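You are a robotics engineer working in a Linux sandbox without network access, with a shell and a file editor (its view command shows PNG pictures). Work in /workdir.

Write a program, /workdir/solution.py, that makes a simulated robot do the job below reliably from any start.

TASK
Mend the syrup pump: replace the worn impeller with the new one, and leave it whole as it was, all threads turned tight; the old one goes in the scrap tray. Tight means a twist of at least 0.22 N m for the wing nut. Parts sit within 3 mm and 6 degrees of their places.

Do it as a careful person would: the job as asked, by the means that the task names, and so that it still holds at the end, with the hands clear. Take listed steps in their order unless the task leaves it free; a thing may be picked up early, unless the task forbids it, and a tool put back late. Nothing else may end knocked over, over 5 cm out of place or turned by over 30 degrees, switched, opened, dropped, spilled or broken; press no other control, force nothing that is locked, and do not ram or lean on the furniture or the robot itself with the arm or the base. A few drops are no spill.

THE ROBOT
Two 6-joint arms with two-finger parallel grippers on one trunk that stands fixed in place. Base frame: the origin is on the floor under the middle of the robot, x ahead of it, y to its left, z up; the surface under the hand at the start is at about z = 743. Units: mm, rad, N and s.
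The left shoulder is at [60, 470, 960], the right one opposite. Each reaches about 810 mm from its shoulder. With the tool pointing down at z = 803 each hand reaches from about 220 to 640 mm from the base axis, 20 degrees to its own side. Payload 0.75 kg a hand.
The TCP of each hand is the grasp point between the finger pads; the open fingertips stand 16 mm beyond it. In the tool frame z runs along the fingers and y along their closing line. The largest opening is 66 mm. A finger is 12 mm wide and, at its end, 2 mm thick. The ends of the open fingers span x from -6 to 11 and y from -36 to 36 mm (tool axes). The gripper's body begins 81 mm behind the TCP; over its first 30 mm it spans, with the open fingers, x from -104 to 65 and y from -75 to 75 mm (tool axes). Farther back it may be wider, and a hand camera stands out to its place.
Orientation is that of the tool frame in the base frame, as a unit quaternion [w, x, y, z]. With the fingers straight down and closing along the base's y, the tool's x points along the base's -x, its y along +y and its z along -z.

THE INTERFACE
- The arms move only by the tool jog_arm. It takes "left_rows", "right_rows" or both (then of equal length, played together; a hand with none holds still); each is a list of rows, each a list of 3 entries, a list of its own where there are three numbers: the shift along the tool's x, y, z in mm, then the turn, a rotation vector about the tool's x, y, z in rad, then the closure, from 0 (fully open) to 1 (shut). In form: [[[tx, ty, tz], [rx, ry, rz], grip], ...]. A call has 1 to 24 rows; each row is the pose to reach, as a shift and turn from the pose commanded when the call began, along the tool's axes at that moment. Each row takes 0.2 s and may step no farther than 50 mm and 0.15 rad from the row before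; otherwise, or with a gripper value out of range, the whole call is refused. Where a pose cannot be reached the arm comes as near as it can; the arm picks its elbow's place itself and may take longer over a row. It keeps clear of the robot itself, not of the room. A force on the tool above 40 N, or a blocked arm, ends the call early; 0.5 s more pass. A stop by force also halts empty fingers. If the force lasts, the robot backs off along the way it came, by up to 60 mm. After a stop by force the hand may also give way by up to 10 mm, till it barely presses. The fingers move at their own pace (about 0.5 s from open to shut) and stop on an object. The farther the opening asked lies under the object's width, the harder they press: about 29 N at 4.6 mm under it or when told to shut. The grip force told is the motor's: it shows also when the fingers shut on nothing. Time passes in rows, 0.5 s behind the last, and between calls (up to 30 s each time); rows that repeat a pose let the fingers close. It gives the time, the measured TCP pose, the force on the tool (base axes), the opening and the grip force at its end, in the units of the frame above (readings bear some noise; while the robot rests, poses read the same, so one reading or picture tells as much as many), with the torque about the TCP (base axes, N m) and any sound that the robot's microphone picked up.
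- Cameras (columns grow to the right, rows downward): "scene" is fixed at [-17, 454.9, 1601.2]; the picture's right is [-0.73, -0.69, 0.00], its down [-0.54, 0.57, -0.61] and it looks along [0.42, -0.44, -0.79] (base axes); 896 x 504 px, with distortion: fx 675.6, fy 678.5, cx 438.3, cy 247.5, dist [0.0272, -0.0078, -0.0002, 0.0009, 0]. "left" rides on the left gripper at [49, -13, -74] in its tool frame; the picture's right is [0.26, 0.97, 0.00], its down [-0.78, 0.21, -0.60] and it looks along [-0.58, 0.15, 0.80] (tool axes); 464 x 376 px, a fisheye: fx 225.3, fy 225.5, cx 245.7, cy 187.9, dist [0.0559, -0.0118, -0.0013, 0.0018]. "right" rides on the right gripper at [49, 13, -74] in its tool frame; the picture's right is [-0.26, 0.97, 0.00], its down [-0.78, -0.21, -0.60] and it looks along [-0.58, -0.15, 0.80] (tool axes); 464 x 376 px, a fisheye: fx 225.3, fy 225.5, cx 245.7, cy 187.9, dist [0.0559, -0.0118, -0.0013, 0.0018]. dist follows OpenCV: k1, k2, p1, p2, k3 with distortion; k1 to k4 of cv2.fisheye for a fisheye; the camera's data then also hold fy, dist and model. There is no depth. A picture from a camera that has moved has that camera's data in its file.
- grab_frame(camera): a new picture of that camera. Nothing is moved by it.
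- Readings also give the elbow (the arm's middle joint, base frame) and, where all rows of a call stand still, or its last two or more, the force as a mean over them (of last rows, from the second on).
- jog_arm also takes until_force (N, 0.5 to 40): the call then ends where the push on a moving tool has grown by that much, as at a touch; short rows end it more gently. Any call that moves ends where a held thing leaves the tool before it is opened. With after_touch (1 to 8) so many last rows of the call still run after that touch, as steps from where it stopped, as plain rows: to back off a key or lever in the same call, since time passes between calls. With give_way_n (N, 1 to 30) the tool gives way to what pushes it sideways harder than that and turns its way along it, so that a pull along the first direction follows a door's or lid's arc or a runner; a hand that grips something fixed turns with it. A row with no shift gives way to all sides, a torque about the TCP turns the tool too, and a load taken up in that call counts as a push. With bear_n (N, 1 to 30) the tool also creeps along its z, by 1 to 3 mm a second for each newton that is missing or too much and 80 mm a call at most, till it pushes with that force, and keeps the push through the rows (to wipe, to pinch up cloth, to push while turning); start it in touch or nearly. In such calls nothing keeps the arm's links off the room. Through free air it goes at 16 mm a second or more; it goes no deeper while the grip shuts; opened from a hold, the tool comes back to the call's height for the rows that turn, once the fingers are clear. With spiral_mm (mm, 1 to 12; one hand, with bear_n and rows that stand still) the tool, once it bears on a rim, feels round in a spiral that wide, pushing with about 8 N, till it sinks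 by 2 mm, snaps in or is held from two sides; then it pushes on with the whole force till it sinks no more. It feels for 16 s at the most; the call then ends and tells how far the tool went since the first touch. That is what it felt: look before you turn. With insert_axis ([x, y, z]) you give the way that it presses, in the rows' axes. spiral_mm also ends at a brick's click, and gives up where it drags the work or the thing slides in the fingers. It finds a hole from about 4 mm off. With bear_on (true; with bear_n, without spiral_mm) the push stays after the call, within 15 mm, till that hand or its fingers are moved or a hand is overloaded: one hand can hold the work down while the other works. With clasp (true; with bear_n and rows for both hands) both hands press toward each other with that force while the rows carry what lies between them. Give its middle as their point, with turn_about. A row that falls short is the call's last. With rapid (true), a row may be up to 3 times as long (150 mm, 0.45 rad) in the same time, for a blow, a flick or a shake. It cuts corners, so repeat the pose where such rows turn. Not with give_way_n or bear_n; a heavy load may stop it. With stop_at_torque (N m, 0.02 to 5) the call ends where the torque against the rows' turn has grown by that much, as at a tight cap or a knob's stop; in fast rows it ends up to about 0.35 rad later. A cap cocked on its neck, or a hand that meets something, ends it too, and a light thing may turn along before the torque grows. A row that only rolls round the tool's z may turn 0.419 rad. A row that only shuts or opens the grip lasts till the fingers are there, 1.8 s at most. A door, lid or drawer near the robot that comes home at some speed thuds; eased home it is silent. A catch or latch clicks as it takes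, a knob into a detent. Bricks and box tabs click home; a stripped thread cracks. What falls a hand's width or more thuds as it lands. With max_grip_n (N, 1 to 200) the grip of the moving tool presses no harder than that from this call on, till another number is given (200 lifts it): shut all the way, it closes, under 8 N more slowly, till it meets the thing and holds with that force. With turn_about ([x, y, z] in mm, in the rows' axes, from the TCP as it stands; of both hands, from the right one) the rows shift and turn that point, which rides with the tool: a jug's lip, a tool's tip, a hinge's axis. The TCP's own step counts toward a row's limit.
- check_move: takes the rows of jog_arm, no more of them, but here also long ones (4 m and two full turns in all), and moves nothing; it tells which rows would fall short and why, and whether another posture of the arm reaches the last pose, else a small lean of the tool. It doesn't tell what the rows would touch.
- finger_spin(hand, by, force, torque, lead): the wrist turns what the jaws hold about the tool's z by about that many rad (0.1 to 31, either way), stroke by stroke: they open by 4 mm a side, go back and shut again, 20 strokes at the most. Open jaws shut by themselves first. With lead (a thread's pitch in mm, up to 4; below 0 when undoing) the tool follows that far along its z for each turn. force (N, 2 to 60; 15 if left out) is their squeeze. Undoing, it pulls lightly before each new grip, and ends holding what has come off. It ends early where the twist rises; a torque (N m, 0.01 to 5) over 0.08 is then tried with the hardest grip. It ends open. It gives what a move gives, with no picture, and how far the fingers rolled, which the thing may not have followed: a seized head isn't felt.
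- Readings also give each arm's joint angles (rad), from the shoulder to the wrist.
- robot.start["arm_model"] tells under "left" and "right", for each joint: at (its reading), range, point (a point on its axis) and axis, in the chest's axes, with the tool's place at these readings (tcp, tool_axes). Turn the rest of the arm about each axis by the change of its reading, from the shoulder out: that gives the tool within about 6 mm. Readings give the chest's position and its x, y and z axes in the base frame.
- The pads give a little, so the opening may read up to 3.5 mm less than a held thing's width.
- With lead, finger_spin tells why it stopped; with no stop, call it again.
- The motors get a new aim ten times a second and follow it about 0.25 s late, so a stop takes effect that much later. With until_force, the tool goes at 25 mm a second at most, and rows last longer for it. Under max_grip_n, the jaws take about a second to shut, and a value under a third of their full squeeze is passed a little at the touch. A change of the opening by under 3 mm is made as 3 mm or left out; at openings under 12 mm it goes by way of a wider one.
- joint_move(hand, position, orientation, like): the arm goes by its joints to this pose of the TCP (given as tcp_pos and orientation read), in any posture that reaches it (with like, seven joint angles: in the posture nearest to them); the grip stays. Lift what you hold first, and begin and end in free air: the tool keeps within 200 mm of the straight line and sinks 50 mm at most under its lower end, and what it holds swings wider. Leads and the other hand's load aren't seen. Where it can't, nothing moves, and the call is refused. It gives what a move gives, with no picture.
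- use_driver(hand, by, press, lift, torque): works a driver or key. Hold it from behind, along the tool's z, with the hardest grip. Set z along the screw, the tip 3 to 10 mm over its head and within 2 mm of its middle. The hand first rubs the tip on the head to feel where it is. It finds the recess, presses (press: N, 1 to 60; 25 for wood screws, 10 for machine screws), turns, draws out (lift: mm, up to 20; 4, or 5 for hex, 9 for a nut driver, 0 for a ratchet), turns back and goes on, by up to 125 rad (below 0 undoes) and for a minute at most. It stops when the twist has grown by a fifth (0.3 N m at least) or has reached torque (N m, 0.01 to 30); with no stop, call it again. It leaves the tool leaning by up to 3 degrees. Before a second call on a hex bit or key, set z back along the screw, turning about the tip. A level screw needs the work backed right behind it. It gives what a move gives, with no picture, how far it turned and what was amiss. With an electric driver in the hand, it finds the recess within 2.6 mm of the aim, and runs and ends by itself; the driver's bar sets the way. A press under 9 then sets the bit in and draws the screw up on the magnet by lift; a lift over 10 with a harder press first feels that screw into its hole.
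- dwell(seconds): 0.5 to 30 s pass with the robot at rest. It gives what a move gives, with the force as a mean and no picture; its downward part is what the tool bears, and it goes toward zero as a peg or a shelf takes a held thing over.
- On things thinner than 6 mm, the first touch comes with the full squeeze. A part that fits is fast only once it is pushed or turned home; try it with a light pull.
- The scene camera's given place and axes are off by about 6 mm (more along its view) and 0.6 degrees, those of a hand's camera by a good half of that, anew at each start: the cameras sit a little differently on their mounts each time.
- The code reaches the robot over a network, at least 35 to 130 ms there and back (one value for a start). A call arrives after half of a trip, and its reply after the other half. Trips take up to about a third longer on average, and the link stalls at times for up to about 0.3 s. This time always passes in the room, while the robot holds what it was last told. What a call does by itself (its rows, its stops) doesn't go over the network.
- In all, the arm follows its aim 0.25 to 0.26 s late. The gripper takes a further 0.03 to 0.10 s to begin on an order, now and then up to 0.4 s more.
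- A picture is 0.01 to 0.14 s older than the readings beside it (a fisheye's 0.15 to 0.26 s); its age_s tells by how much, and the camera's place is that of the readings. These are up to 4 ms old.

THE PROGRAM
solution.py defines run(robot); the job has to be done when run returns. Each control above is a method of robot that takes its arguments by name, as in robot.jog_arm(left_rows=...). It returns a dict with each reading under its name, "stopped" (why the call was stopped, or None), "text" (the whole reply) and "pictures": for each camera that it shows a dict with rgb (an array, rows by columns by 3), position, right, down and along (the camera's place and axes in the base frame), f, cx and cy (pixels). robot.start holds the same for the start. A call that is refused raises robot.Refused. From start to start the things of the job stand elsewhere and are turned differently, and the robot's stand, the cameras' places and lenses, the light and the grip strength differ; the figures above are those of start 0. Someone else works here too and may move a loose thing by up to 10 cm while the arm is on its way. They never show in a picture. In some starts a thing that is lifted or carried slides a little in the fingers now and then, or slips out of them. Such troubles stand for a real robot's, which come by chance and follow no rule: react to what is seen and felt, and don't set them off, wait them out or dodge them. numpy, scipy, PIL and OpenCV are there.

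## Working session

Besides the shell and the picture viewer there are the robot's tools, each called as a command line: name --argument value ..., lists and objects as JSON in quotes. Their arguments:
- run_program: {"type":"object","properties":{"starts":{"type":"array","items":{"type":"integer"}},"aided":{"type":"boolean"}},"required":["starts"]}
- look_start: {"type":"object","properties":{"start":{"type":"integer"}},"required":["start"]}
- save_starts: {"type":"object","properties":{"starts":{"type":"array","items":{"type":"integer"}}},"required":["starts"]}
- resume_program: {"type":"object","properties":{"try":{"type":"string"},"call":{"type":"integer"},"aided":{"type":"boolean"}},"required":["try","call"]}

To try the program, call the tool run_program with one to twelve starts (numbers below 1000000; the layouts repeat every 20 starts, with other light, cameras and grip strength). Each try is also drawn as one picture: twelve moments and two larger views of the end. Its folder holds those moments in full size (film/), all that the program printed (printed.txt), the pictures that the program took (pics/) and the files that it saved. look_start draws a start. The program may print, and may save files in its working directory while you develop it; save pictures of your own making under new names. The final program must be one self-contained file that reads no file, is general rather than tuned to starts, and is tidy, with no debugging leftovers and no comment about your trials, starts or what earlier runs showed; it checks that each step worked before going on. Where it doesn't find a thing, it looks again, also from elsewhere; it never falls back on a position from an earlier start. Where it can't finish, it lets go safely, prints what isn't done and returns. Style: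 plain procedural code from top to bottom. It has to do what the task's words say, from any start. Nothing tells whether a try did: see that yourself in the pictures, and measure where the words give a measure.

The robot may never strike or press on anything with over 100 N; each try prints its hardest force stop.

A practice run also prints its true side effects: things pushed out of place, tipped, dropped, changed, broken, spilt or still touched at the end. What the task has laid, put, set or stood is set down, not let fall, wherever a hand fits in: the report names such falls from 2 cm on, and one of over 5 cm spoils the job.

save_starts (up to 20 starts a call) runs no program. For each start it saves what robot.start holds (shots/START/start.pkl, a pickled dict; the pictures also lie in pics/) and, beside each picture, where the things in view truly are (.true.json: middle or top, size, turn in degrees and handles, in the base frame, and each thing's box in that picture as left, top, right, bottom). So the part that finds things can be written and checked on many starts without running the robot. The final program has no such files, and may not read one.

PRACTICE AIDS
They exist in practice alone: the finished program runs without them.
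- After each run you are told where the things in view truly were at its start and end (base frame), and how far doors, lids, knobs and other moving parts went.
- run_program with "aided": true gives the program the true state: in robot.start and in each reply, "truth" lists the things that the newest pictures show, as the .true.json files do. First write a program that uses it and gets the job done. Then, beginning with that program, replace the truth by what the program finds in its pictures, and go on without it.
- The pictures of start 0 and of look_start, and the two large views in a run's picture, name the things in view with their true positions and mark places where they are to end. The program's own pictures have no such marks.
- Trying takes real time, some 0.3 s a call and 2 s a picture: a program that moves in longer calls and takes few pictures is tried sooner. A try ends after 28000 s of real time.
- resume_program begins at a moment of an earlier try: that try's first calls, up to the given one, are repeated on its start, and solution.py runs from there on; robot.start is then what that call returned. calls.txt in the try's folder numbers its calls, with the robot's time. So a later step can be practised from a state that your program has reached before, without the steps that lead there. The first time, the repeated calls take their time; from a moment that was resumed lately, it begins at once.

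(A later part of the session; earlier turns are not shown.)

```bash
cd /workdir; cat runs/006*/notes.txt | grep -v "anchor\|settle [01]" | cut -c1-130
```

```text
[106 159s] nut 1.000 0.545 [ 0.121 -0.032  1.119  0.     0.     1.645]
[108 163s] nut 1.000 0.319 [ 0.018 -0.255  3.312  0.    -0.     1.737]
[116 170s] settle 8 [-0.2  0.8  1.8  0.3 -0.1  0.2]
[117 170s] nut 1.000 0.298 [ 0.077  0.06   2.735 -0.     0.     1.486]
[129 186s] settle 3 [ 0.1 -0.  -0.2 -0.6 -0.6 -0.5]
[134 193s] nut 1.000 0.380 [-0.032 -0.1    4.253  0.    -0.     1.655]
[140 202s] settle 2 [ 0.3  0.6  1.4  1.4 -0.5  0.5]
[143 206s] pull [-0.6 -0.9  0.9 -1.2  1.3  1.2] [-1.0, -0.1, -20.7] 37.400
[150 216s] pull [-0.8 -0.6  1.2 -0.6  0.7  0.9] [-1.2, -0.9, -20.1] 37.400
[155 221s] nut 1.000 0.331 [-0.053 -0.029  5.602 -0.    -0.     1.624]
[158 226s] pull [-1.9 -1.8  0.6 -2.1  1.3  0.8] [-4.1, -4.3, -24.0] 37.100
[165 235s] pull [-0.3 -0.3  0.3 -0.9 -0.   0.9] [-0.5, 1.2, -18.4] 37.400
[172 244s] pull [-0.8 -1.4  5.1 -1.2  0.4  0.7] [-0.9, -0.8, -5.6] 37.100
[172 244s] off 8 [-2.  -2.3 34.7] [-0.5  0.2 76.6] 37.100 33.000 [-0.9, -0.8, -5.6] [0.2, -0.06, 0.0]
[174 246s] up [-3.9 -7.2 70.3] [-1.8  0.8 77.1] 37.100 32.600 [-0.8, -0.4, -5.8] [0.19, -0.1, -0.05]
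[176 252s] lower 17.506 [ 4.   3.7 17.8  4.6 -1.2  0.6] [1.7, 0.3, 2.1]
[177 253s] lower 15.006 [ 1.1  2.9 12.5  4.1  2.   1.1] [3.1, -0.6, 3.5]
[178 254s] lower 12.506 [ 1.7  3.6 12.3  3.7  1.1  1.1] [4.1, -0.2, -5.4]
[179 255s] lower 10.006 [0.5 4.9 7.9 5.1 2.4 1.6] [3.6, 1.7, 5.1]
[180 256s] lower 7.506 [2.3 4.5 7.5 3.9 1.1 1.2] [4.9, 0.2, -4.3]
[181 257s] lower 5.006 [ 4.   4.6  7.1  5.  -2.   0.5] [7.4, 1.0, -5.2]
[182 258s] lower 2.506 [-0.8  4.5 -0.3  5.   2.8  0.6] [-2.5, 0.2, 10.1]
[183 259s] lower 0.006 [0.4 4.8 0.  5.5 1.7 0.6] [1.6, 1.6, -0.6]
[184 260s] lower -2.494 [ 0.9  5.1 -1.3  4.3  1.2  1. ] [-4.0, 1.9, 20.4]
[185 261s] lower -4.994 [ 1.2  5.  -2.6  3.9  0.7  1.4] [-6.0, 2.0, 23.0]
[186 262s]   >> jog_arm {'stopped': 'stopped in row 2 (right hand): the held thing left the tool; the commanded pose is now the me
[186 262s] lower -7.494 [ 1.3  1.3 -5.9  3.7  1.2 -0.1] [0.7, -3.1, 7.9]
[187 263s] lower -9.994 [ 1.3  1.2 -6.3  1.6  0.6 -0.2] [-1.2, -2.7, 26.7]
[188 264s] lower -12.494 [ 1.5  1.2 -6.4  1.2  0.2 -0.2] [-2.8, -3.4, 36.6]
[188 264s] rest -6.379
[190 265s]   >> jog_arm {'stopped': 'stopped in row 1 (right hand): the force on the tool passed its limit at 50 N (the readings a
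[191 266s]   >> jog_arm {'stops so far': '1, the hardest at 50 N'}
[193 267s]   >> jog_arm {'stops so far': '1, the hardest at 50 N'}
[194 271s]   >> jog_arm {'stops so far': '1, the hardest at 50 N'}
[195 271s] nut 1.000 0.490 [ 0.123 -0.184  1.074  0.     0.     0.074]
[196 275s]   >> jog_arm {'stops so far': '1, the hardest at 50 N'}
[197 275s] nut 0.931 0.368 [ 0.223 -0.101  1.175  0.     0.     0.203]
[198 276s]   >> jog_arm {'stops so far': '1, the hardest at 50 N'}
[199 277s]   >> jog_arm {'stops so far': '1, the hardest at 50 N'}
[200 278s]   >> jog_arm {'stops so far': '1, the hardest at 50 N'}
[201 279s]   >> jog_arm {'stops so far': '1, the hardest at 50 N'}
[202 280s]   >> jog_arm {'stops so far': '1, the hardest at 50 N'}
[202 280s] settle 5 [-0.2 -0.  -0.5 -1.2  0.   0.4]
[203 280s] nut 0.807 0.174 [-0.005 -0.009  5.183  0.     0.     0.067]
[204 281s]   >> jog_arm {'stops so far': '1, the hardest at 50 N'}
[205 283s]   >> jog_arm {'stops so far': '1, the hardest at 50 N'}
[206 284s]   >> jog_arm {'stops so far': '1, the hardest at 50 N'}
[207 286s]   >> jog_arm {'stops so far': '1, the hardest at 50 N'}
[208 287s]   >> jog_arm {'stops so far': '1, the hardest at 50 N'}
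[209 288s]   >> jog_arm {'stops so far': '1, the hardest at 50 N'}
[210 289s]   >> jog_arm {'stops so far': '1, the hardest at 50 N'}
[211 290s]   >> jog_arm {'stops so far': '1, the hardest at 50 N'}
[211 290s] settle 4 [-0.6 -0.8  1.2 -1.2  0.7  0.2]
[212 290s]   >> jog_arm {'stops so far': '1, the hardest at 50 N'}
[213 293s]   >> jog_arm {'stops so far': '1, the hardest at 50 N'}
[214 294s]   >> jog_arm {'stops so far': '1, the hardest at 50 N'}
[215 296s]   >> jog_arm {'stops so far': '1, the hardest at 50 N'}
[216 297s]   >> jog_arm {'stops so far': '1, the hardest at 50 N'}
[217 298s]   >> jog_arm {'stops so far': '1, the hardest at 50 N'}
[218 298s]   >> jog_arm {'stops so far': '1, the hardest at 50 N'}
[219 299s]   >> jog_arm {'stops so far': '1, the hardest at 50 N'}
[219 299s] settle 4 [-0.9 -0.1 -0.1 -0.   0.4  0.4]
[220 300s]   >> jog_arm {'stops so far': '1, the hardest at 50 N'}
[221 302s]   >> jog_arm {'stops so far': '1, the hardest at 50 N'}
[222 304s]   >> jog_arm {'stops so far': '1, the hardest at 50 N'}
[223 306s]   >> jog_arm {'stops so far': '1, the hardest at 50 N'}
[224 306s]   >> jog_arm {'stops so far': '1, the hardest at 50 N'}
[225 307s]   >> jog_arm {'stops so far': '1, the hardest at 50 N'}
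[225 307s] settle 2 [-0.4 -0.1 -0.   0.3  0.1  0.3]
[226 307s] nut 0.974 0.353 [ 0.147 -0.064  2.282  0.     0.     1.714]
[227 308s]   >> jog_arm {'stops so far': '1, the hardest at 50 N'}
[228 310s]   >> jog_arm {'stops so far': '1, the hardest at 50 N'}
[229 312s]   >> jog_arm {'stops so far': '1, the hardest at 50 N'}
[230 314s]   >> jog_arm {'stops so far': '1, the hardest at 50 N'}
[231 314s]   >> jog_arm {'stops so far': '1, the hardest at 50 N'}
[232 315s]   >> jog_arm {'stops so far': '1, the hardest at 50 N'}
[233 316s]   >> jog_arm {'stops so far': '1, the hardest at 50 N'}
[233 316s] settle 3 [0.4 0.5 1.2 1.  0.6 0.3]
[234 317s]   >> jog_arm {'stops so far': '1, the hardest at 50 N'}
[235 319s]   >> jog_arm {'stops so far': '1, the hardest at 50 N'}
[236 320s]   >> jog_arm {'stops so far': '1, the hardest at 50 N'}
[236 320s] pull [ 0.  -0.4  1.4 -1.2  0.4  0.8] [-2.2, -2.8, -19.5] 14.200
[237 321s]   >> jog_arm {'stops so far': '1, the hardest at 50 N'}
[238 322s]   >> jog_arm {'stops so far': '1, the hardest at 50 N'}
[239 324s]   >> jog_arm {'stops so far': '1, the hardest at 50 N'}
[240 325s]   >> jog_arm {'stops so far': '1, the hardest at 50 N'}
[241 326s]   >> jog_arm {'stops so far': '1, the hardest at 50 N'}
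[242 328s]   >> jog_arm {'stops so far': '1, the hardest at 50 N'}
[243 329s]   >> jog_arm {'stops so far': '1, the hardest at 50 N'}
[243 329s] pull [-0.1 -0.7  2.  -0.7  1.   0.4] [-2.1, -1.8, -21.4] 13.300
[244 330s]   >> jog_arm {'stops so far': '1, the hardest at 50 N'}
[245 331s]   >> jog_arm {'stops so far': '1, the hardest at 50 N'}
[246 333s]   >> jog_arm {'stops so far': '1, the hardest at 50 N'}
[247 333s] nut 0.950 0.377 [ 0.324 -0.045  5.097  0.     0.     1.415]
[248 334s]   >> jog_arm {'stops so far': '1, the hardest at 50 N'}
[249 337s]   >> jog_arm {'stops so far': '1, the hardest at 50 N'}
[250 338s]   >> jog_arm {'stops so far': '1, the hardest at 50 N'}
[250 338s] pull [-0.4  0.   1.1 -1.2  0.4  0.2] [1.6, 0.1, -21.2] 13.300
[251 338s]   >> jog_arm {'stops so far': '1, the hardest at 50 N'}
[252 339s]   >> jog_arm {'stops so far': '1, the hardest at 50 N'}
[253 342s]   >> jog_arm {'stops so far': '1, the hardest at 50 N'}
[254 342s]   >> jog_arm {'stops so far': '1, the hardest at 50 N'}
[255 343s]   >> jog_arm {'stops so far': '1, the hardest at 50 N'}
[256 346s]   >> jog_arm {'stops so far': '1, the hardest at 50 N'}
[257 346s]   >> jog_arm {'stops so far': '1, the hardest at 50 N'}
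[257 346s] pull [-0.4 -0.1  0.4 -0.6  0.5  0.2] [3.1, 5.0, -19.8] 13.300
[258 347s]   >> jog_arm {'stops so far': '1, the hardest at 50 N'}
[259 348s]   >> jog_arm {'stops so far': '1, the hardest at 50 N'}
[260 351s]   >> jog_arm {'stops so far': '1, the hardest at 50 N'}
[261 351s]   >> jog_arm {'stops so far': '1, the hardest at 50 N'}
[262 352s]   >> jog_arm {'stops so far': '1, the hardest at 50 N'}
[263 353s]   >> jog_arm {'stops so far': '1, the hardest at 50 N'}
[264 354s]   >> jog_arm {'stops so far': '1, the hardest at 50 N'}
[264 354s] settle 4 [-0.2  0.3  1.2 -0.2 -0.  -0.8]
[265 355s]   >> jog_arm {'stops so far': '1, the hardest at 50 N'}
[266 357s]   >> jog_arm {'stops so far': '1, the hardest at 50 N'}
[267 358s]   >> jog_arm {'stops so far': '1, the hardest at 50 N'}
[267 358s] pull [ 0.1 -0.3  1.5 -0.7  0.5 -0.1] [1.3, 1.8, -20.7] 13.300
[268 359s]   >> jog_arm {'stops so far': '1, the hardest at 50 N'}
[269 360s]   >> jog_arm {'stops so far': '1, the hardest at 50 N'}
[270 362s]   >> jog_arm {'stops so far': '1, the hardest at 50 N'}
[271 363s]   >> jog_arm {'stops so far': '1, the hardest at 50 N'}
[272 364s]   >> jog_arm {'stops so far': '1, the hardest at 50 N'}
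[272 364s] settle 2 [-0.7 -0.3 -0.2 -0.1 -0.5 -0.2]
[273 364s] nut 0.805 0.195 [-0.062 -0.017  5.525 -0.    -0.     1.517]
[274 365s]   >> jog_arm {'stops so far': '1, the hardest at 50 N'}
[275 367s]   >> jog_arm {'stops so far': '1, the hardest at 50 N'}
[276 368s]   >> jog_arm {'stops so far': '1, the hardest at 50 N'}
[276 368s] pull [-0.5  0.   1.2 -0.3  0.2  0.5] [-0.7, 1.1, -22.3] 13.600
[277 369s]   >> jog_arm {'stops so far': '1, the hardest at 50 N'}
[278 370s]   >> jog_arm {'stops so far': '1, the hardest at 50 N'}
[279 372s]   >> jog_arm {'stops so far': '1, the hardest at 50 N'}
[280 372s]   >> jog_arm {'stops so far': '1, the hardest at 50 N'}
[281 373s]   >> jog_arm {'stops so far': '1, the hardest at 50 N'}
[281 373s] settle 2 [ 0.2  0.4  0.9  0.2 -0.8 -0.1]
[282 374s]   >> jog_arm {'stops so far': '1, the hardest at 50 N'}
[283 376s]   >> jog_arm {'stops so far': '1, the hardest at 50 N'}
[284 377s]   >> jog_arm {'stops so far': '1, the hardest at 50 N'}
[284 377s] pull [ 1.   0.6  9.6  0.6 -0.6 -1.1] [-0.7, 0.5, -4.6] 13.300
[284 377s] off 10 [-0.4 -0.5 35.7] [-0.4  0.4 61.5] 13.300 32.800 [-0.7, 0.5, -4.6] [0.16, -0.06, -0.03]
[285 379s]   >> jog_arm {'stops so far': '1, the hardest at 50 N'}
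[286 379s] up [-2.5 -6.9 64.9] [-2.5  1.8 61.8] 13.300 33.100 [-0.9, -0.5, -5.9] [0.18, -0.11, -0.06]
[287 384s]   >> jog_arm {'stops so far': '1, the hardest at 50 N'}
[288 385s]   >> jog_arm {'stops so far': '1, the hardest at 50 N'}
[288 385s] lower 15.591 [ 3.6 -1.1 15.1  1.1 -1.3 -0.9] [1.6, -0.9, 4.0]
[289 386s]   >> jog_arm {'stops so far': '1, the hardest at 50 N'}
[289 386s] lower 13.091 [ 3.6 -0.9 14.3  1.1 -2.5 -0.8] [1.9, -1.2, 2.9]
[290 387s]   >> jog_arm {'stops so far': '1, the hardest at 50 N'}
[290 387s] lower 10.591 [ 2.  -0.1 10.9  0.5 -0.5 -0.4] [-0.7, -0.6, 4.3]
[291 387s]   >> jog_arm {'stops so far': '1, the hardest at 50 N'}
[291 387s] lower 8.091 [1.5 0.9 8.3 1.1 0.3 1.6] [1.4, -0.8, 4.2]
[292 388s]   >> jog_arm {'stops so far': '1, the hardest at 50 N'}
[292 388s] lower 5.591 [1.4 0.8 6.1 2.  0.6 1.3] [1.1, -0.1, 5.1]
[293 389s]   >> jog_arm {'stops so far': '1, the hardest at 50 N'}
[293 389s] lower 3.091 [ 1.9  0.5  3.4  2.  -0.2  0.5] [2.8, -1.2, 3.1]
[294 390s]   >> jog_arm {'stops so far': '1, the hardest at 50 N'}
[294 390s] lower 0.591 [1.6 0.9 1.  2.1 0.2 0.6] [0.6, -0.7, 4.0]
[295 390s]   >> jog_arm {'stops so far': '1, the hardest at 50 N'}
[295 390s] lower -1.909 [ 2.1  1.  -1.9  2.2 -0.2 -0.2] [2.4, -0.2, 3.6]
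[296 391s]   >> jog_arm {'stops so far': '1, the hardest at 50 N'}
[296 391s] lower -4.409 [ 1.9  1.  -3.9  2.3  0.1 -0.1] [-0.2, -1.0, 7.7]
[297 392s]   >> jog_arm {'stops so far': '1, the hardest at 50 N'}
[297 392s] lower -6.909 [ 2.2  0.8 -4.4  2.3 -0.2  0.3] [-1.0, 2.3, 16.9]
[298 393s]   >> jog_arm {'stops so far': '1, the hardest at 50 N'}
[298 393s] lower -9.409 [ 2.6  0.7 -5.   2.7 -0.7 -0.1] [-4.7, 1.5, 23.5]
[298 393s] rest -4.980
[300 394s]   >> jog_arm {'stops so far': '1, the hardest at 50 N'}
[301 395s]   >> jog_arm {'stops so far': '1, the hardest at 50 N'}
[303 397s]   >> jog_arm {'stops so far': '1, the hardest at 50 N'}
[304 400s]   >> jog_arm {'stops so far': '1, the hardest at 50 N'}
[305 400s] nut 1.000 0.432 [ 0.153 -0.034 -2.017  0.     0.     0.444]
[306 402s]   >> jog_arm {'stops so far': '1, the hardest at 50 N'}
[307 402s] nut 1.000 0.407 [-0.016  0.02   1.278 -0.    -0.     0.667]
[308 404s]   >> jog_arm {'stops so far': '1, the hardest at 50 N'}
[309 405s]   >> jog_arm {'stops so far': '1, the hardest at 50 N'}
[310 406s]   >> jog_arm {'stops so far': '1, the hardest at 50 N'}
[311 407s]   >> jog_arm {'stops so far': '1, the hardest at 50 N'}
[312 407s]   >> jog_arm {'stops so far': '1, the hardest at 50 N'}
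[312 407s] settle 5 [-0.5  0.3 -0.   1.  -0.7  1.3]
[313 407s] nut 1.000 0.347 [ 0.136  0.075  1.055 -0.     0.     0.53 ]
[314 409s]   >> jog_arm {'stops so far': '1, the hardest at 50 N'}
[315 411s]   >> jog_arm {'stops so far': '1, the hardest at 50 N'}
[316 412s]   >> jog_arm {'stops so far': '1, the hardest at 50 N'}
[317 414s]   >> jog_arm {'stops so far': '1, the hardest at 50 N'}
[318 416s]   >> jog_arm {'stops so far': '1, the hardest at 50 N'}
[319 418s]   >> jog_arm {'stops so far': '1, the hardest at 50 N'}
[320 419s]   >> jog_arm {'stops so far': '1, the hardest at 50 N'}
[321 421s]   >> jog_arm {'stops so far': '1, the hardest at 50 N'}
[322 423s]   >> jog_arm {'stops so far': '1, the hardest at 50 N'}
[323 425s]   >> jog_arm {'stops so far': '1, the hardest at 50 N'}
[324 426s]   >> jog_arm {'stops so far': '1, the hardest at 50 N'}
[325 428s]   >> jog_arm {'stops so far': '1, the hardest at 50 N'}
[326 428s] nut 1.000 0.330 [0.086 0.004 0.189 0.    0.    0.364]
[327 429s]   >> jog_arm {'stops so far': '1, the hardest at 50 N'}
[328 431s]   >> jog_arm {'stops so far': '1, the hardest at 50 N'}
[329 432s]   >> jog_arm {'stops so far': '1, the hardest at 50 N'}
[330 435s]   >> jog_arm {'stops so far': '1, the hardest at 50 N'}
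[331 436s]   >> jog_arm {'stops so far': '1, the hardest at 50 N'}
[332 436s]   >> jog_arm {'stops so far': '1, the hardest at 50 N'}
[332 436s] settle 2 [ 0.3  0.5 -0.  -0.9 -1.2  0.2]
[333 438s]   >> jog_arm {'stops so far': '1, the hardest at 50 N'}
[334 440s]   >> jog_arm {'stops so far': '1, the hardest at 50 N'}
[335 441s]   >> jog_arm {'stops so far': '1, the hardest at 50 N'}
[335 441s] pull [-0.3 -0.2  0.3  0.3  0.5  1.2] [1.0, 4.9, -21.1] 37.400
[336 442s]   >> jog_arm {'stops so far': '1, the hardest at 50 N'}
[337 443s]   >> jog_arm {'stops so far': '1, the hardest at 50 N'}
[338 445s]   >> jog_arm {'stops so far': '1, the hardest at 50 N'}
[339 446s]   >> jog_arm {'stops so far': '1, the hardest at 50 N'}
[340 449s]   >> jog_arm {'stops so far': '1, the hardest at 50 N'}
[341 450s]   >> jog_arm {'stops so far': '1, the hardest at 50 N'}
[341 450s] pull [-0.4 -0.3  0.3 -0.5  0.7  0.8] [1.3, 3.9, -21.4] 37.100
[342 450s]   >> jog_arm {'stops so far': '1, the hardest at 50 N'}
[343 452s]   >> jog_arm {'stops so far': '1, the hardest at 50 N'}
[344 454s]   >> jog_arm {'stops so far': '1, the hardest at 50 N'}
[345 454s]   >> jog_arm {'stops so far': '1, the hardest at 50 N'}
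[346 454s] nut 1.000 0.344 [ 0.195  0.134  1.395 -0.     0.     0.492]
[347 456s]   >> jog_arm {'stops so far': '1, the hardest at 50 N'}
[348 458s]   >> jog_arm {'stops so far': '1, the hardest at 50 N'}
[349 459s]   >> jog_arm {'stops so far': '1, the hardest at 50 N'}
[349 459s] pull [-0.3 -0.3  0.3 -0.5  0.4  1.6] [1.7, 3.7, -22.6] 37.100
[350 460s]   >> jog_arm {'stops so far': '1, the hardest at 50 N'}
[351 461s]   >> jog_arm {'stops so far': '1, the hardest at 50 N'}
[352 463s]   >> jog_arm {'stops so far': '1, the hardest at 50 N'}
[353 464s]   >> jog_arm {'stops so far': '1, the hardest at 50 N'}
[354 465s]   >> jog_arm {'stops so far': '1, the hardest at 50 N'}
[355 467s]   >> jog_arm {'stops so far': '1, the hardest at 50 N'}
[356 468s]   >> jog_arm {'stops so far': '1, the hardest at 50 N'}
[356 468s] pull [-0.3 -0.3  0.4 -0.5  0.8  0.8] [3.4, 4.7, -23.0] 37.100
[357 469s]   >> jog_arm {'stops so far': '1, the hardest at 50 N'}
[358 470s]   >> jog_arm {'stops so far': '1, the hardest at 50 N'}
[359 472s]   >> jog_arm {'stops so far': '1, the hardest at 50 N'}
[360 473s]   >> jog_arm {'stops so far': '1, the hardest at 50 N'}
[361 474s]   >> jog_arm {'stops so far': '1, the hardest at 50 N'}
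[362 476s]   >> jog_arm {'stops so far': '1, the hardest at 50 N'}
[363 477s]   >> jog_arm {'stops so far': '1, the hardest at 50 N'}
[363 477s] pull [-0.2 -0.2  0.3 -0.1  0.4  0.4] [3.7, 6.8, -18.1] 36.200
[364 478s]   >> jog_arm {'stops so far': '1, the hardest at 50 N'}
[365 479s]   >> jog_arm {'stops so far': '1, the hardest at 50 N'}
[366 481s]   >> jog_arm {'stops so far': '1, the hardest at 50 N'}
[367 482s]   >> jog_arm {'stops so far': '1, the hardest at 50 N'}
[368 482s] nut 1.000 0.377 [ 0.139  0.035  5.339 -0.     0.     0.362]
[369 484s]   >> jog_arm {'stops so far': '1, the hardest at 50 N'}
[370 486s]   >> jog_arm {'stops so far': '1, the hardest at 50 N'}
[371 488s]   >> jog_arm {'stopped': 'stopped in row 2 (right hand): the held thing left the tool; the commanded pose is now the me
[371 488s] pull [-0.3  0.7  9.4  0.4 -1.3 -0.2] [-1.3, -0.9, -2.1] 2.900
[371 488s] off 9 [-1.3  0.7 36.7] [ -0.    0.6 144.7] 2.900 33.000 [-1.3, -0.9, -2.1] [0.01, 0.1, 0.02]
[372 489s]   >> jog_arm {'stopped': 'stopped in row 4 (right hand): the held thing left the tool; the commanded pose is now the me
[373 489s] up [-3.9 -1.4 58.9] [ -1.1   1.6 144.5] 0.000 25.100 [-1.5, -2.1, -0.5] [0.03, 0.02, -0.02]
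[374 495s]   >> jog_arm {'stops so far': '1, the hardest at 50 N'}
[375 497s]   >> jog_arm {'stops so far': '1, the hardest at 50 N'}
[376 498s]   >> jog_arm {'stops so far': '1, the hardest at 50 N'}
[376 498s] lower 12.554 [ 4.4  7.2  9.2  5.1 -0.8 -0.7] [-1.0, -0.7, 2.9]
[377 499s]   >> jog_arm {'stops so far': '1, the hardest at 50 N'}
[377 499s] lower 10.054 [ 6.8  6.9 10.5  3.7 -4.2  0.1] [6.1, -2.8, -4.8]
[378 500s]   >> jog_arm {'stops so far': '1, the hardest at 50 N'}
[378 500s] lower 7.554 [ 1.4  8.3  3.4  6.2  1.8 -0.2] [-0.4, -0.5, 3.0]
[379 502s]   >> jog_arm {'stops so far': '1, the hardest at 50 N'}
[379 502s] lower 5.054 [ 5.5  6.9  4.1  4.6 -2.4  0.7] [4.5, -1.7, -4.0]
[380 503s]   >> jog_arm {'stops so far': '1, the hardest at 50 N'}
[380 503s] lower 2.554 [ 7.8  5.7  5.1  3.4 -4.6  1.1] [6.2, -2.2, -4.8]
[381 504s]   >> jog_arm {'stops so far': '1, the hardest at 50 N'}
[381 504s] lower 0.054 [ 4.5  6.2 -2.7  4.2 -1.2 -0.1] [0.1, 0.2, 3.5]
[382 505s]   >> jog_arm {'stops so far': '1, the hardest at 50 N'}
[382 505s] lower -2.446 [ 6.7  5.7 -1.8  3.8 -3.5  0.3] [7.9, -3.6, -4.9]
[383 506s]   >> jog_arm {'stops so far': '1, the hardest at 50 N'}
[383 506s] lower -4.946 [ 5.8  7.9 -6.   5.3 -2.6  0. ] [1.0, 1.8, 6.2]
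[384 507s]   >> jog_arm {'stops so far': '1, the hardest at 50 N'}
[384 507s] lower -7.446 [ 6.   7.9 -6.2  4.9 -3.  -0.3] [2.3, 2.8, 12.8]
[385 508s]   >> jog_arm {'stops so far': '1, the hardest at 50 N'}
[385 508s] lower -9.946 [ 6.1  7.8 -6.4  4.9 -3.  -0.3] [-5.5, 4.7, 24.7]
[386 510s]   >> jog_arm {'stops so far': '1, the hardest at 50 N'}
[386 510s] lower -12.446 [ 6.3  7.6 -6.5  4.5 -2.9 -0.3] [-6.8, 2.9, 32.9]
[386 510s] rest -6.505
[388 511s]   >> jog_arm {'stopped': 'stopped in row 1 (right hand): the force on the tool passed its limit at 51 N (the readings a
[389 512s]   >> jog_arm {'stops so far': '2, the hardest at 51 N'}
[391 513s]   >> jog_arm {'stops so far': '2, the hardest at 51 N'}
[391 513s] CHECKPOINT nuts off
[392 518s]   >> jog_arm {'stops so far': '2, the hardest at 51 N'}
[394 523s]   >> jog_arm {'stops so far': '2, the hardest at 51 N'}
[396 526s]   >> jog_arm {'stops so far': '2, the hardest at 51 N'}
[398 528s]   >> jog_arm {'stops so far': '2, the hardest at 51 N'}
[400 530s]   >> jog_arm {'stops so far': '2, the hardest at 51 N'}
[401 531s]   >> jog_arm {'stops so far': '2, the hardest at 51 N'}
[402 531s]   >> jog_arm {'stops so far': '2, the hardest at 51 N'}
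[403 532s]   >> jog_arm {'stops so far': '2, the hardest at 51 N'}
[403 532s] settle 4 [-0.4 -0.6  0.6 -0.5  0.4  0.6]
[404 533s]   >> jog_arm {'stops so far': '2, the hardest at 51 N'}
[404 533s] knob [ 0.5  0.8 20.5] [-0.1 -0.2 -0.1] 34.200 33.000 [1.0, -0.2, -0.4] [-0.25, 0.11, 0.07]
[406 534s]   >> jog_arm {'stops so far': '2, the hardest at 51 N'}
[406 534s] lift [-0.1 -0.8 20.7] [-0.7 -0.2  0.2] 34.200 33.200 [3.6, 5.5, -6.3] [0.4, -0.16, -0.12]
[407 536s]   >> jog_arm {'stops so far': '2, the hardest at 51 N'}
[407 536s] lift [-0.2 -0.3 25.7] [-0.5  0.2 -0.1] 34.200 33.000 [1.7, 1.8, -11.9] [0.22, -0.28, 0.08]
[408 537s]   >> jog_arm {'stops so far': '2, the hardest at 51 N'}
[408 537s] lift [-0.7 -0.9 30.4] [-1.1  0.8  0.2] 34.200 32.900 [2.5, 2.0, -12.9] [0.12, -0.15, 0.1]
[409 538s]   >> jog_arm {'stops so far': '2, the hardest at 51 N'}
[409 538s] lift [-1.1 -1.7 33.5] [-1.2  0.9  0.2] 34.200 32.800 [4.7, 4.5, -11.8] [0.3, -0.13, 0.24]
[410 540s]   >> jog_arm {'stops so far': '2, the hardest at 51 N'}
[411 540s] up [-4.3 -6.1 51.4] [-3.9  2.6  0.7] 33.900 33.200 [0.1, -0.2, -25.1] [0.44, 0.03, 0.1]
[412 541s]   >> jog_arm {'stopped': 'stopped in row 5 (right hand): the force on the tool passed its limit at 40 N (the readings a
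[413 544s]   >> jog_arm {'stopped': 'stopped in row 8 (right hand): the held thing left the tool; the commanded pose is now the me
[413 544s] lower 122.358 [-86.6 410.9 133.3   3.8  12.4 209.5] [-3.3, -5.2, -1.7]
[413 544s] rest 133.277
[415 545s]   >> jog_arm {'stops so far': '3, the hardest at 51 N'}
[416 549s]   >> jog_arm {'stops so far': '3, the hardest at 51 N'}
[418 550s]   >> jog_arm {'stops so far': '3, the hardest at 51 N'}
[419 554s]   >> jog_arm {'stops so far': '3, the hardest at 51 N'}
[421 560s]   >> jog_arm {'stops so far': '3, the hardest at 51 N'}
[423 562s]   >> jog_arm {'stops so far': '3, the hardest at 51 N'}
[425 564s]   >> jog_arm {'stops so far': '3, the hardest at 51 N'}
[427 565s]   >> jog_arm {'stops so far': '3, the hardest at 51 N'}
[428 565s] CHECKPOINT open
```

```bash
cd /workdir && ls && wc -l src/*.py && cat src/a_geometry.py src/b_shapes.py
```

```text
__pycache__
build.py
core.py
dbg.py
fit0.py
fit1.py
fit2.py
fit3.py
fit4.py
fit5.py
geo.py
harness.py
kin.py
mont.py
pics
pm.py
runs
shots
solution.py
src
start0
summ.py
t1.py
tmp
truth.py
zoom.py
   93 src/a_geometry.py
   79 src/b_shapes.py
  149 src/c_vision.py
  190 src/d_motion.py
  139 src/e_calibrate.py
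   69 src/f_work.py
    6 src/z_debug.py
  725 total
"""Mend the syrup pump: swap the worn impeller for the new one and close it tight.

Every part is found by fitting its outline to the hand cameras' pictures. The pump
doubles as the target on which each arm's joint offsets are calibrated.
Poses are 4x4 matrices; units are mm, rad, N and N m.
"""
from types import SimpleNamespace

import cv2
import numpy as np
from scipy.optimize import least_squares
from scipy.spatial import ConvexHull
from scipy.spatial.transform import Rotation

SIDE = {"left": 1, "right": -1}
JOINTS = [0, 1, 3, 4, 5, 6]
UP = np.array([0.0, 0.0, 1.0])


class Failed(Exception):
    """A step could not be completed."""


# ---------------------------------------------------------------- geometry

def shift(x=0.0, y=0.0, z=0.0):
    pose = np.eye(4)
    pose[:3, 3] = x, y, z
    return pose


def turn(x=0.0, y=0.0, z=0.0):
    pose = np.eye(4)
    pose[:3, :3] = cv2.Rodrigues(np.array([x, y, z], float))[0]
    return pose


def to_pose(six):
    return shift(*six[:3]) @ turn(*six[3:6])


def to_six(pose):
    return np.r_[pose[:3, 3], Rotation.from_matrix(pose[:3, :3]).as_rotvec()]


def inv(pose):
    return np.linalg.inv(pose)


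def apply(pose, points):
    return np.asarray(points, float) @ pose[:3, :3].T + pose[:3, 3]


def norm(vectors):
    return np.linalg.norm(vectors, axis=-1)


def unit(vectors):
    return vectors / np.maximum(norm(vectors), 1e-9)[..., None]


def wrap(angle, period=2 * np.pi):
    return (angle + period / 2) % period - period / 2


def yaw_of(pose):
    return np.arctan2(pose[1, 0] - pose[0, 1], pose[0, 0] + pose[1, 1])


def tilt_of(pose):
    return np.arccos(np.clip(pose[2, 2], -1, 1))


def grid(*axes):
    return np.stack(np.meshgrid(*axes, indexing="ij"), -1).reshape(-1, len(axes))


def project(view, points):
    """Pixels of points that are given in the camera's frame."""
    radius = np.maximum(norm(points[..., :2]), 1e-9)
    angle = np.minimum(np.arctan2(radius, points[..., 2]), 1.6 if view.fisheye else 0.9)
    t = angle if view.fisheye else np.tan(angle)
    gain = t * np.polyval(view.lens, t * t) / radius
    return points[..., :2] * gain[..., None] * view.focal + view.centre


def sample(image, pixels, outside=0.0):
    """Values of an image at a two-dimensional array of pixels."""
    pixels = pixels.astype(np.float32)
    return np.concatenate([cv2.remap(image, pixels[k:k + 30000], None, cv2.INTER_LINEAR, borderValue=outside)
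                           for k in range(0, len(pixels), 30000)])


# ---------------------------------------------------------------- shapes of the parts

def lathe(profile, sides=24):
    """Corner points of a body turned about z from (radius, z) pairs."""
    a = np.arange(sides) * 2 * np.pi / sides
    return np.vstack([np.c_[r * np.cos(a), r * np.sin(a), np.full(sides, z)] for r, z in profile])


def drum(radius, bottom, top, sides=24):
    return lathe([(radius, bottom), (radius, top)], sides)


def edge_samples(a, b, normals, step):
    count = max(1, round(norm(b - a) / step))
    return [np.r_[a + (b - a) * (k + 0.5) / count, unit(b - a), normals] for k in range(count)]


def make_shape(solids, rims=(), step=3.0):
    """A shape from convex solids and the rims of its holes.

    Each edge sample holds a point, its tangent and the normals of the two faces.
    """
    planes, edges = [], []
    for points in solids:
        hull = ConvexHull(points)
        planes.append(np.unique(hull.equations.round(5) + 0.0, axis=0))
        for i, neighbours in enumerate(hull.neighbors):
            for k, j in enumerate(neighbours):
                normals = hull.equations[[i, j], :3]
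                if j > i and normals[0] @ normals[1] < 0.9999:
                    edges += edge_samples(*points[np.delete(hull.simplices[i], k)], normals.ravel(), step)
    edges = np.array(edges)
    beside = edges[:, :3] + 0.3 * unit(edges[:, 6:9] + edges[:, 9:])
    for faces in planes:
        depth = edges[:, :3] @ faces[:, :3].T + faces[:, 3]
        flush = (depth.max(1) < 0.02) & ((depth > -0.02).sum(1) < 2)
        keep = ~flush & ((beside @ faces[:, :3].T + faces[:, 3]).max(1) > 0)
        edges, beside = edges[keep], beside[keep]
    holes = [e for rim in rims for a, b in zip(rim, np.roll(rim, 1, 0))
             for e in edge_samples(a, b, np.r_[UP, -UP], step)]
    return SimpleNamespace(solids=solids, planes=planes, edges=np.vstack([edges, *holes]))


def at_studs(*solids):
    return [apply(stud, points) for stud in STUDS for points in solids]


def rounded_box(x, y, bottom, top, r):
    cut = 0.29 * r
    insets = [(0, r, r), (r, 0, r), (r, r, 0), (cut, cut, r), (cut, r, cut), (r, cut, cut)]
    return np.vstack([grid([a - x, x - a], [b - y, y - b], [bottom + c, top - c]) for a, b, c in insets])


# The pump's frame lies on its axis at the cover's top face, with x toward the motor.
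# A loose part's frame lies on its axis at its foot. All share one measured scale.
TABLE_Z = -104.0
STUDS = [turn(z=k * 2 * np.pi / 3) @ shift(60) for k in range(3)]
COVER_SEAT = shift(z=-8)
GEARBOX = rounded_box(50, 55, -98, -44, 6)
MOTOR = apply(shift(z=-73) @ turn(y=np.pi / 2), lathe([(30, 50), (30, 152), (24, 162)], 40))
BODY = [GEARBOX, MOTOR, grid([-65, 65], [-80, 80], [-104, -99]), drum(44, -44, -8, 72),
        *[apply(shift(z=-29) @ turn(x=np.pi / 2), drum(*port))
          for port in ((9.5, -76, 76), (12.5, 76, 80), (12.5, -80, -76))],
        *at_studs(drum(11, -18, -8), grid([-20, 0], [-9, 9], [-18, -8]))]
LID = [drum(44, 0, 8, 72), lathe([(17, 8), (17, 30), (15, 32)], 36),
       *at_studs(drum(11, 0, 8), grid([-20, 0], [-9, 9], [0, 8]))]
OPEN_PUMP = make_shape(BODY + at_studs(drum(3, -8, 8, 12)))
SHUT_PUMP = make_shape(BODY + [apply(COVER_SEAT, s) for s in LID], [lathe([(15, 24)], 36)])
COVER = make_shape(LID, [lathe([(15, 32)], 36)])
WING = np.array([(x, y, z) for y in (-1.5, 1.5) for x, z in
                 [(6, 3), (13, 7), (17.5, 12), (19, 16.5), (18, 20), (15, 21.5), (11, 19.5), (6, 11)]])
NUT = make_shape([drum(7.5, 0, 11), WING, WING * [-1, 1, 1]], [lathe([(3.2, 11)], 16)], 1.5)
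JAW = np.array([(8, 0, 15.5), (-1.7, 0, 15.4), (8, 1.75, 15.5), (-1.7, 1.75, 15.4), (-20.6, 5.2, -36.5),
                (18.3, 5.2, -36.5), (18.3, 24.5, -36.5), (-20.6, 24.5, -36.5)])
KNUCKLE = apply(shift(17, 0, -56) @ turn(x=-np.pi / 2), drum(11, 6, 30, 12))
FINGER = make_shape([JAW], step=1.5)
FINGER_BULK = make_shape([JAW, np.vstack([JAW[4:], KNUCKLE, grid([-25, 25], [9, 30], [-85])])], step=50)
```

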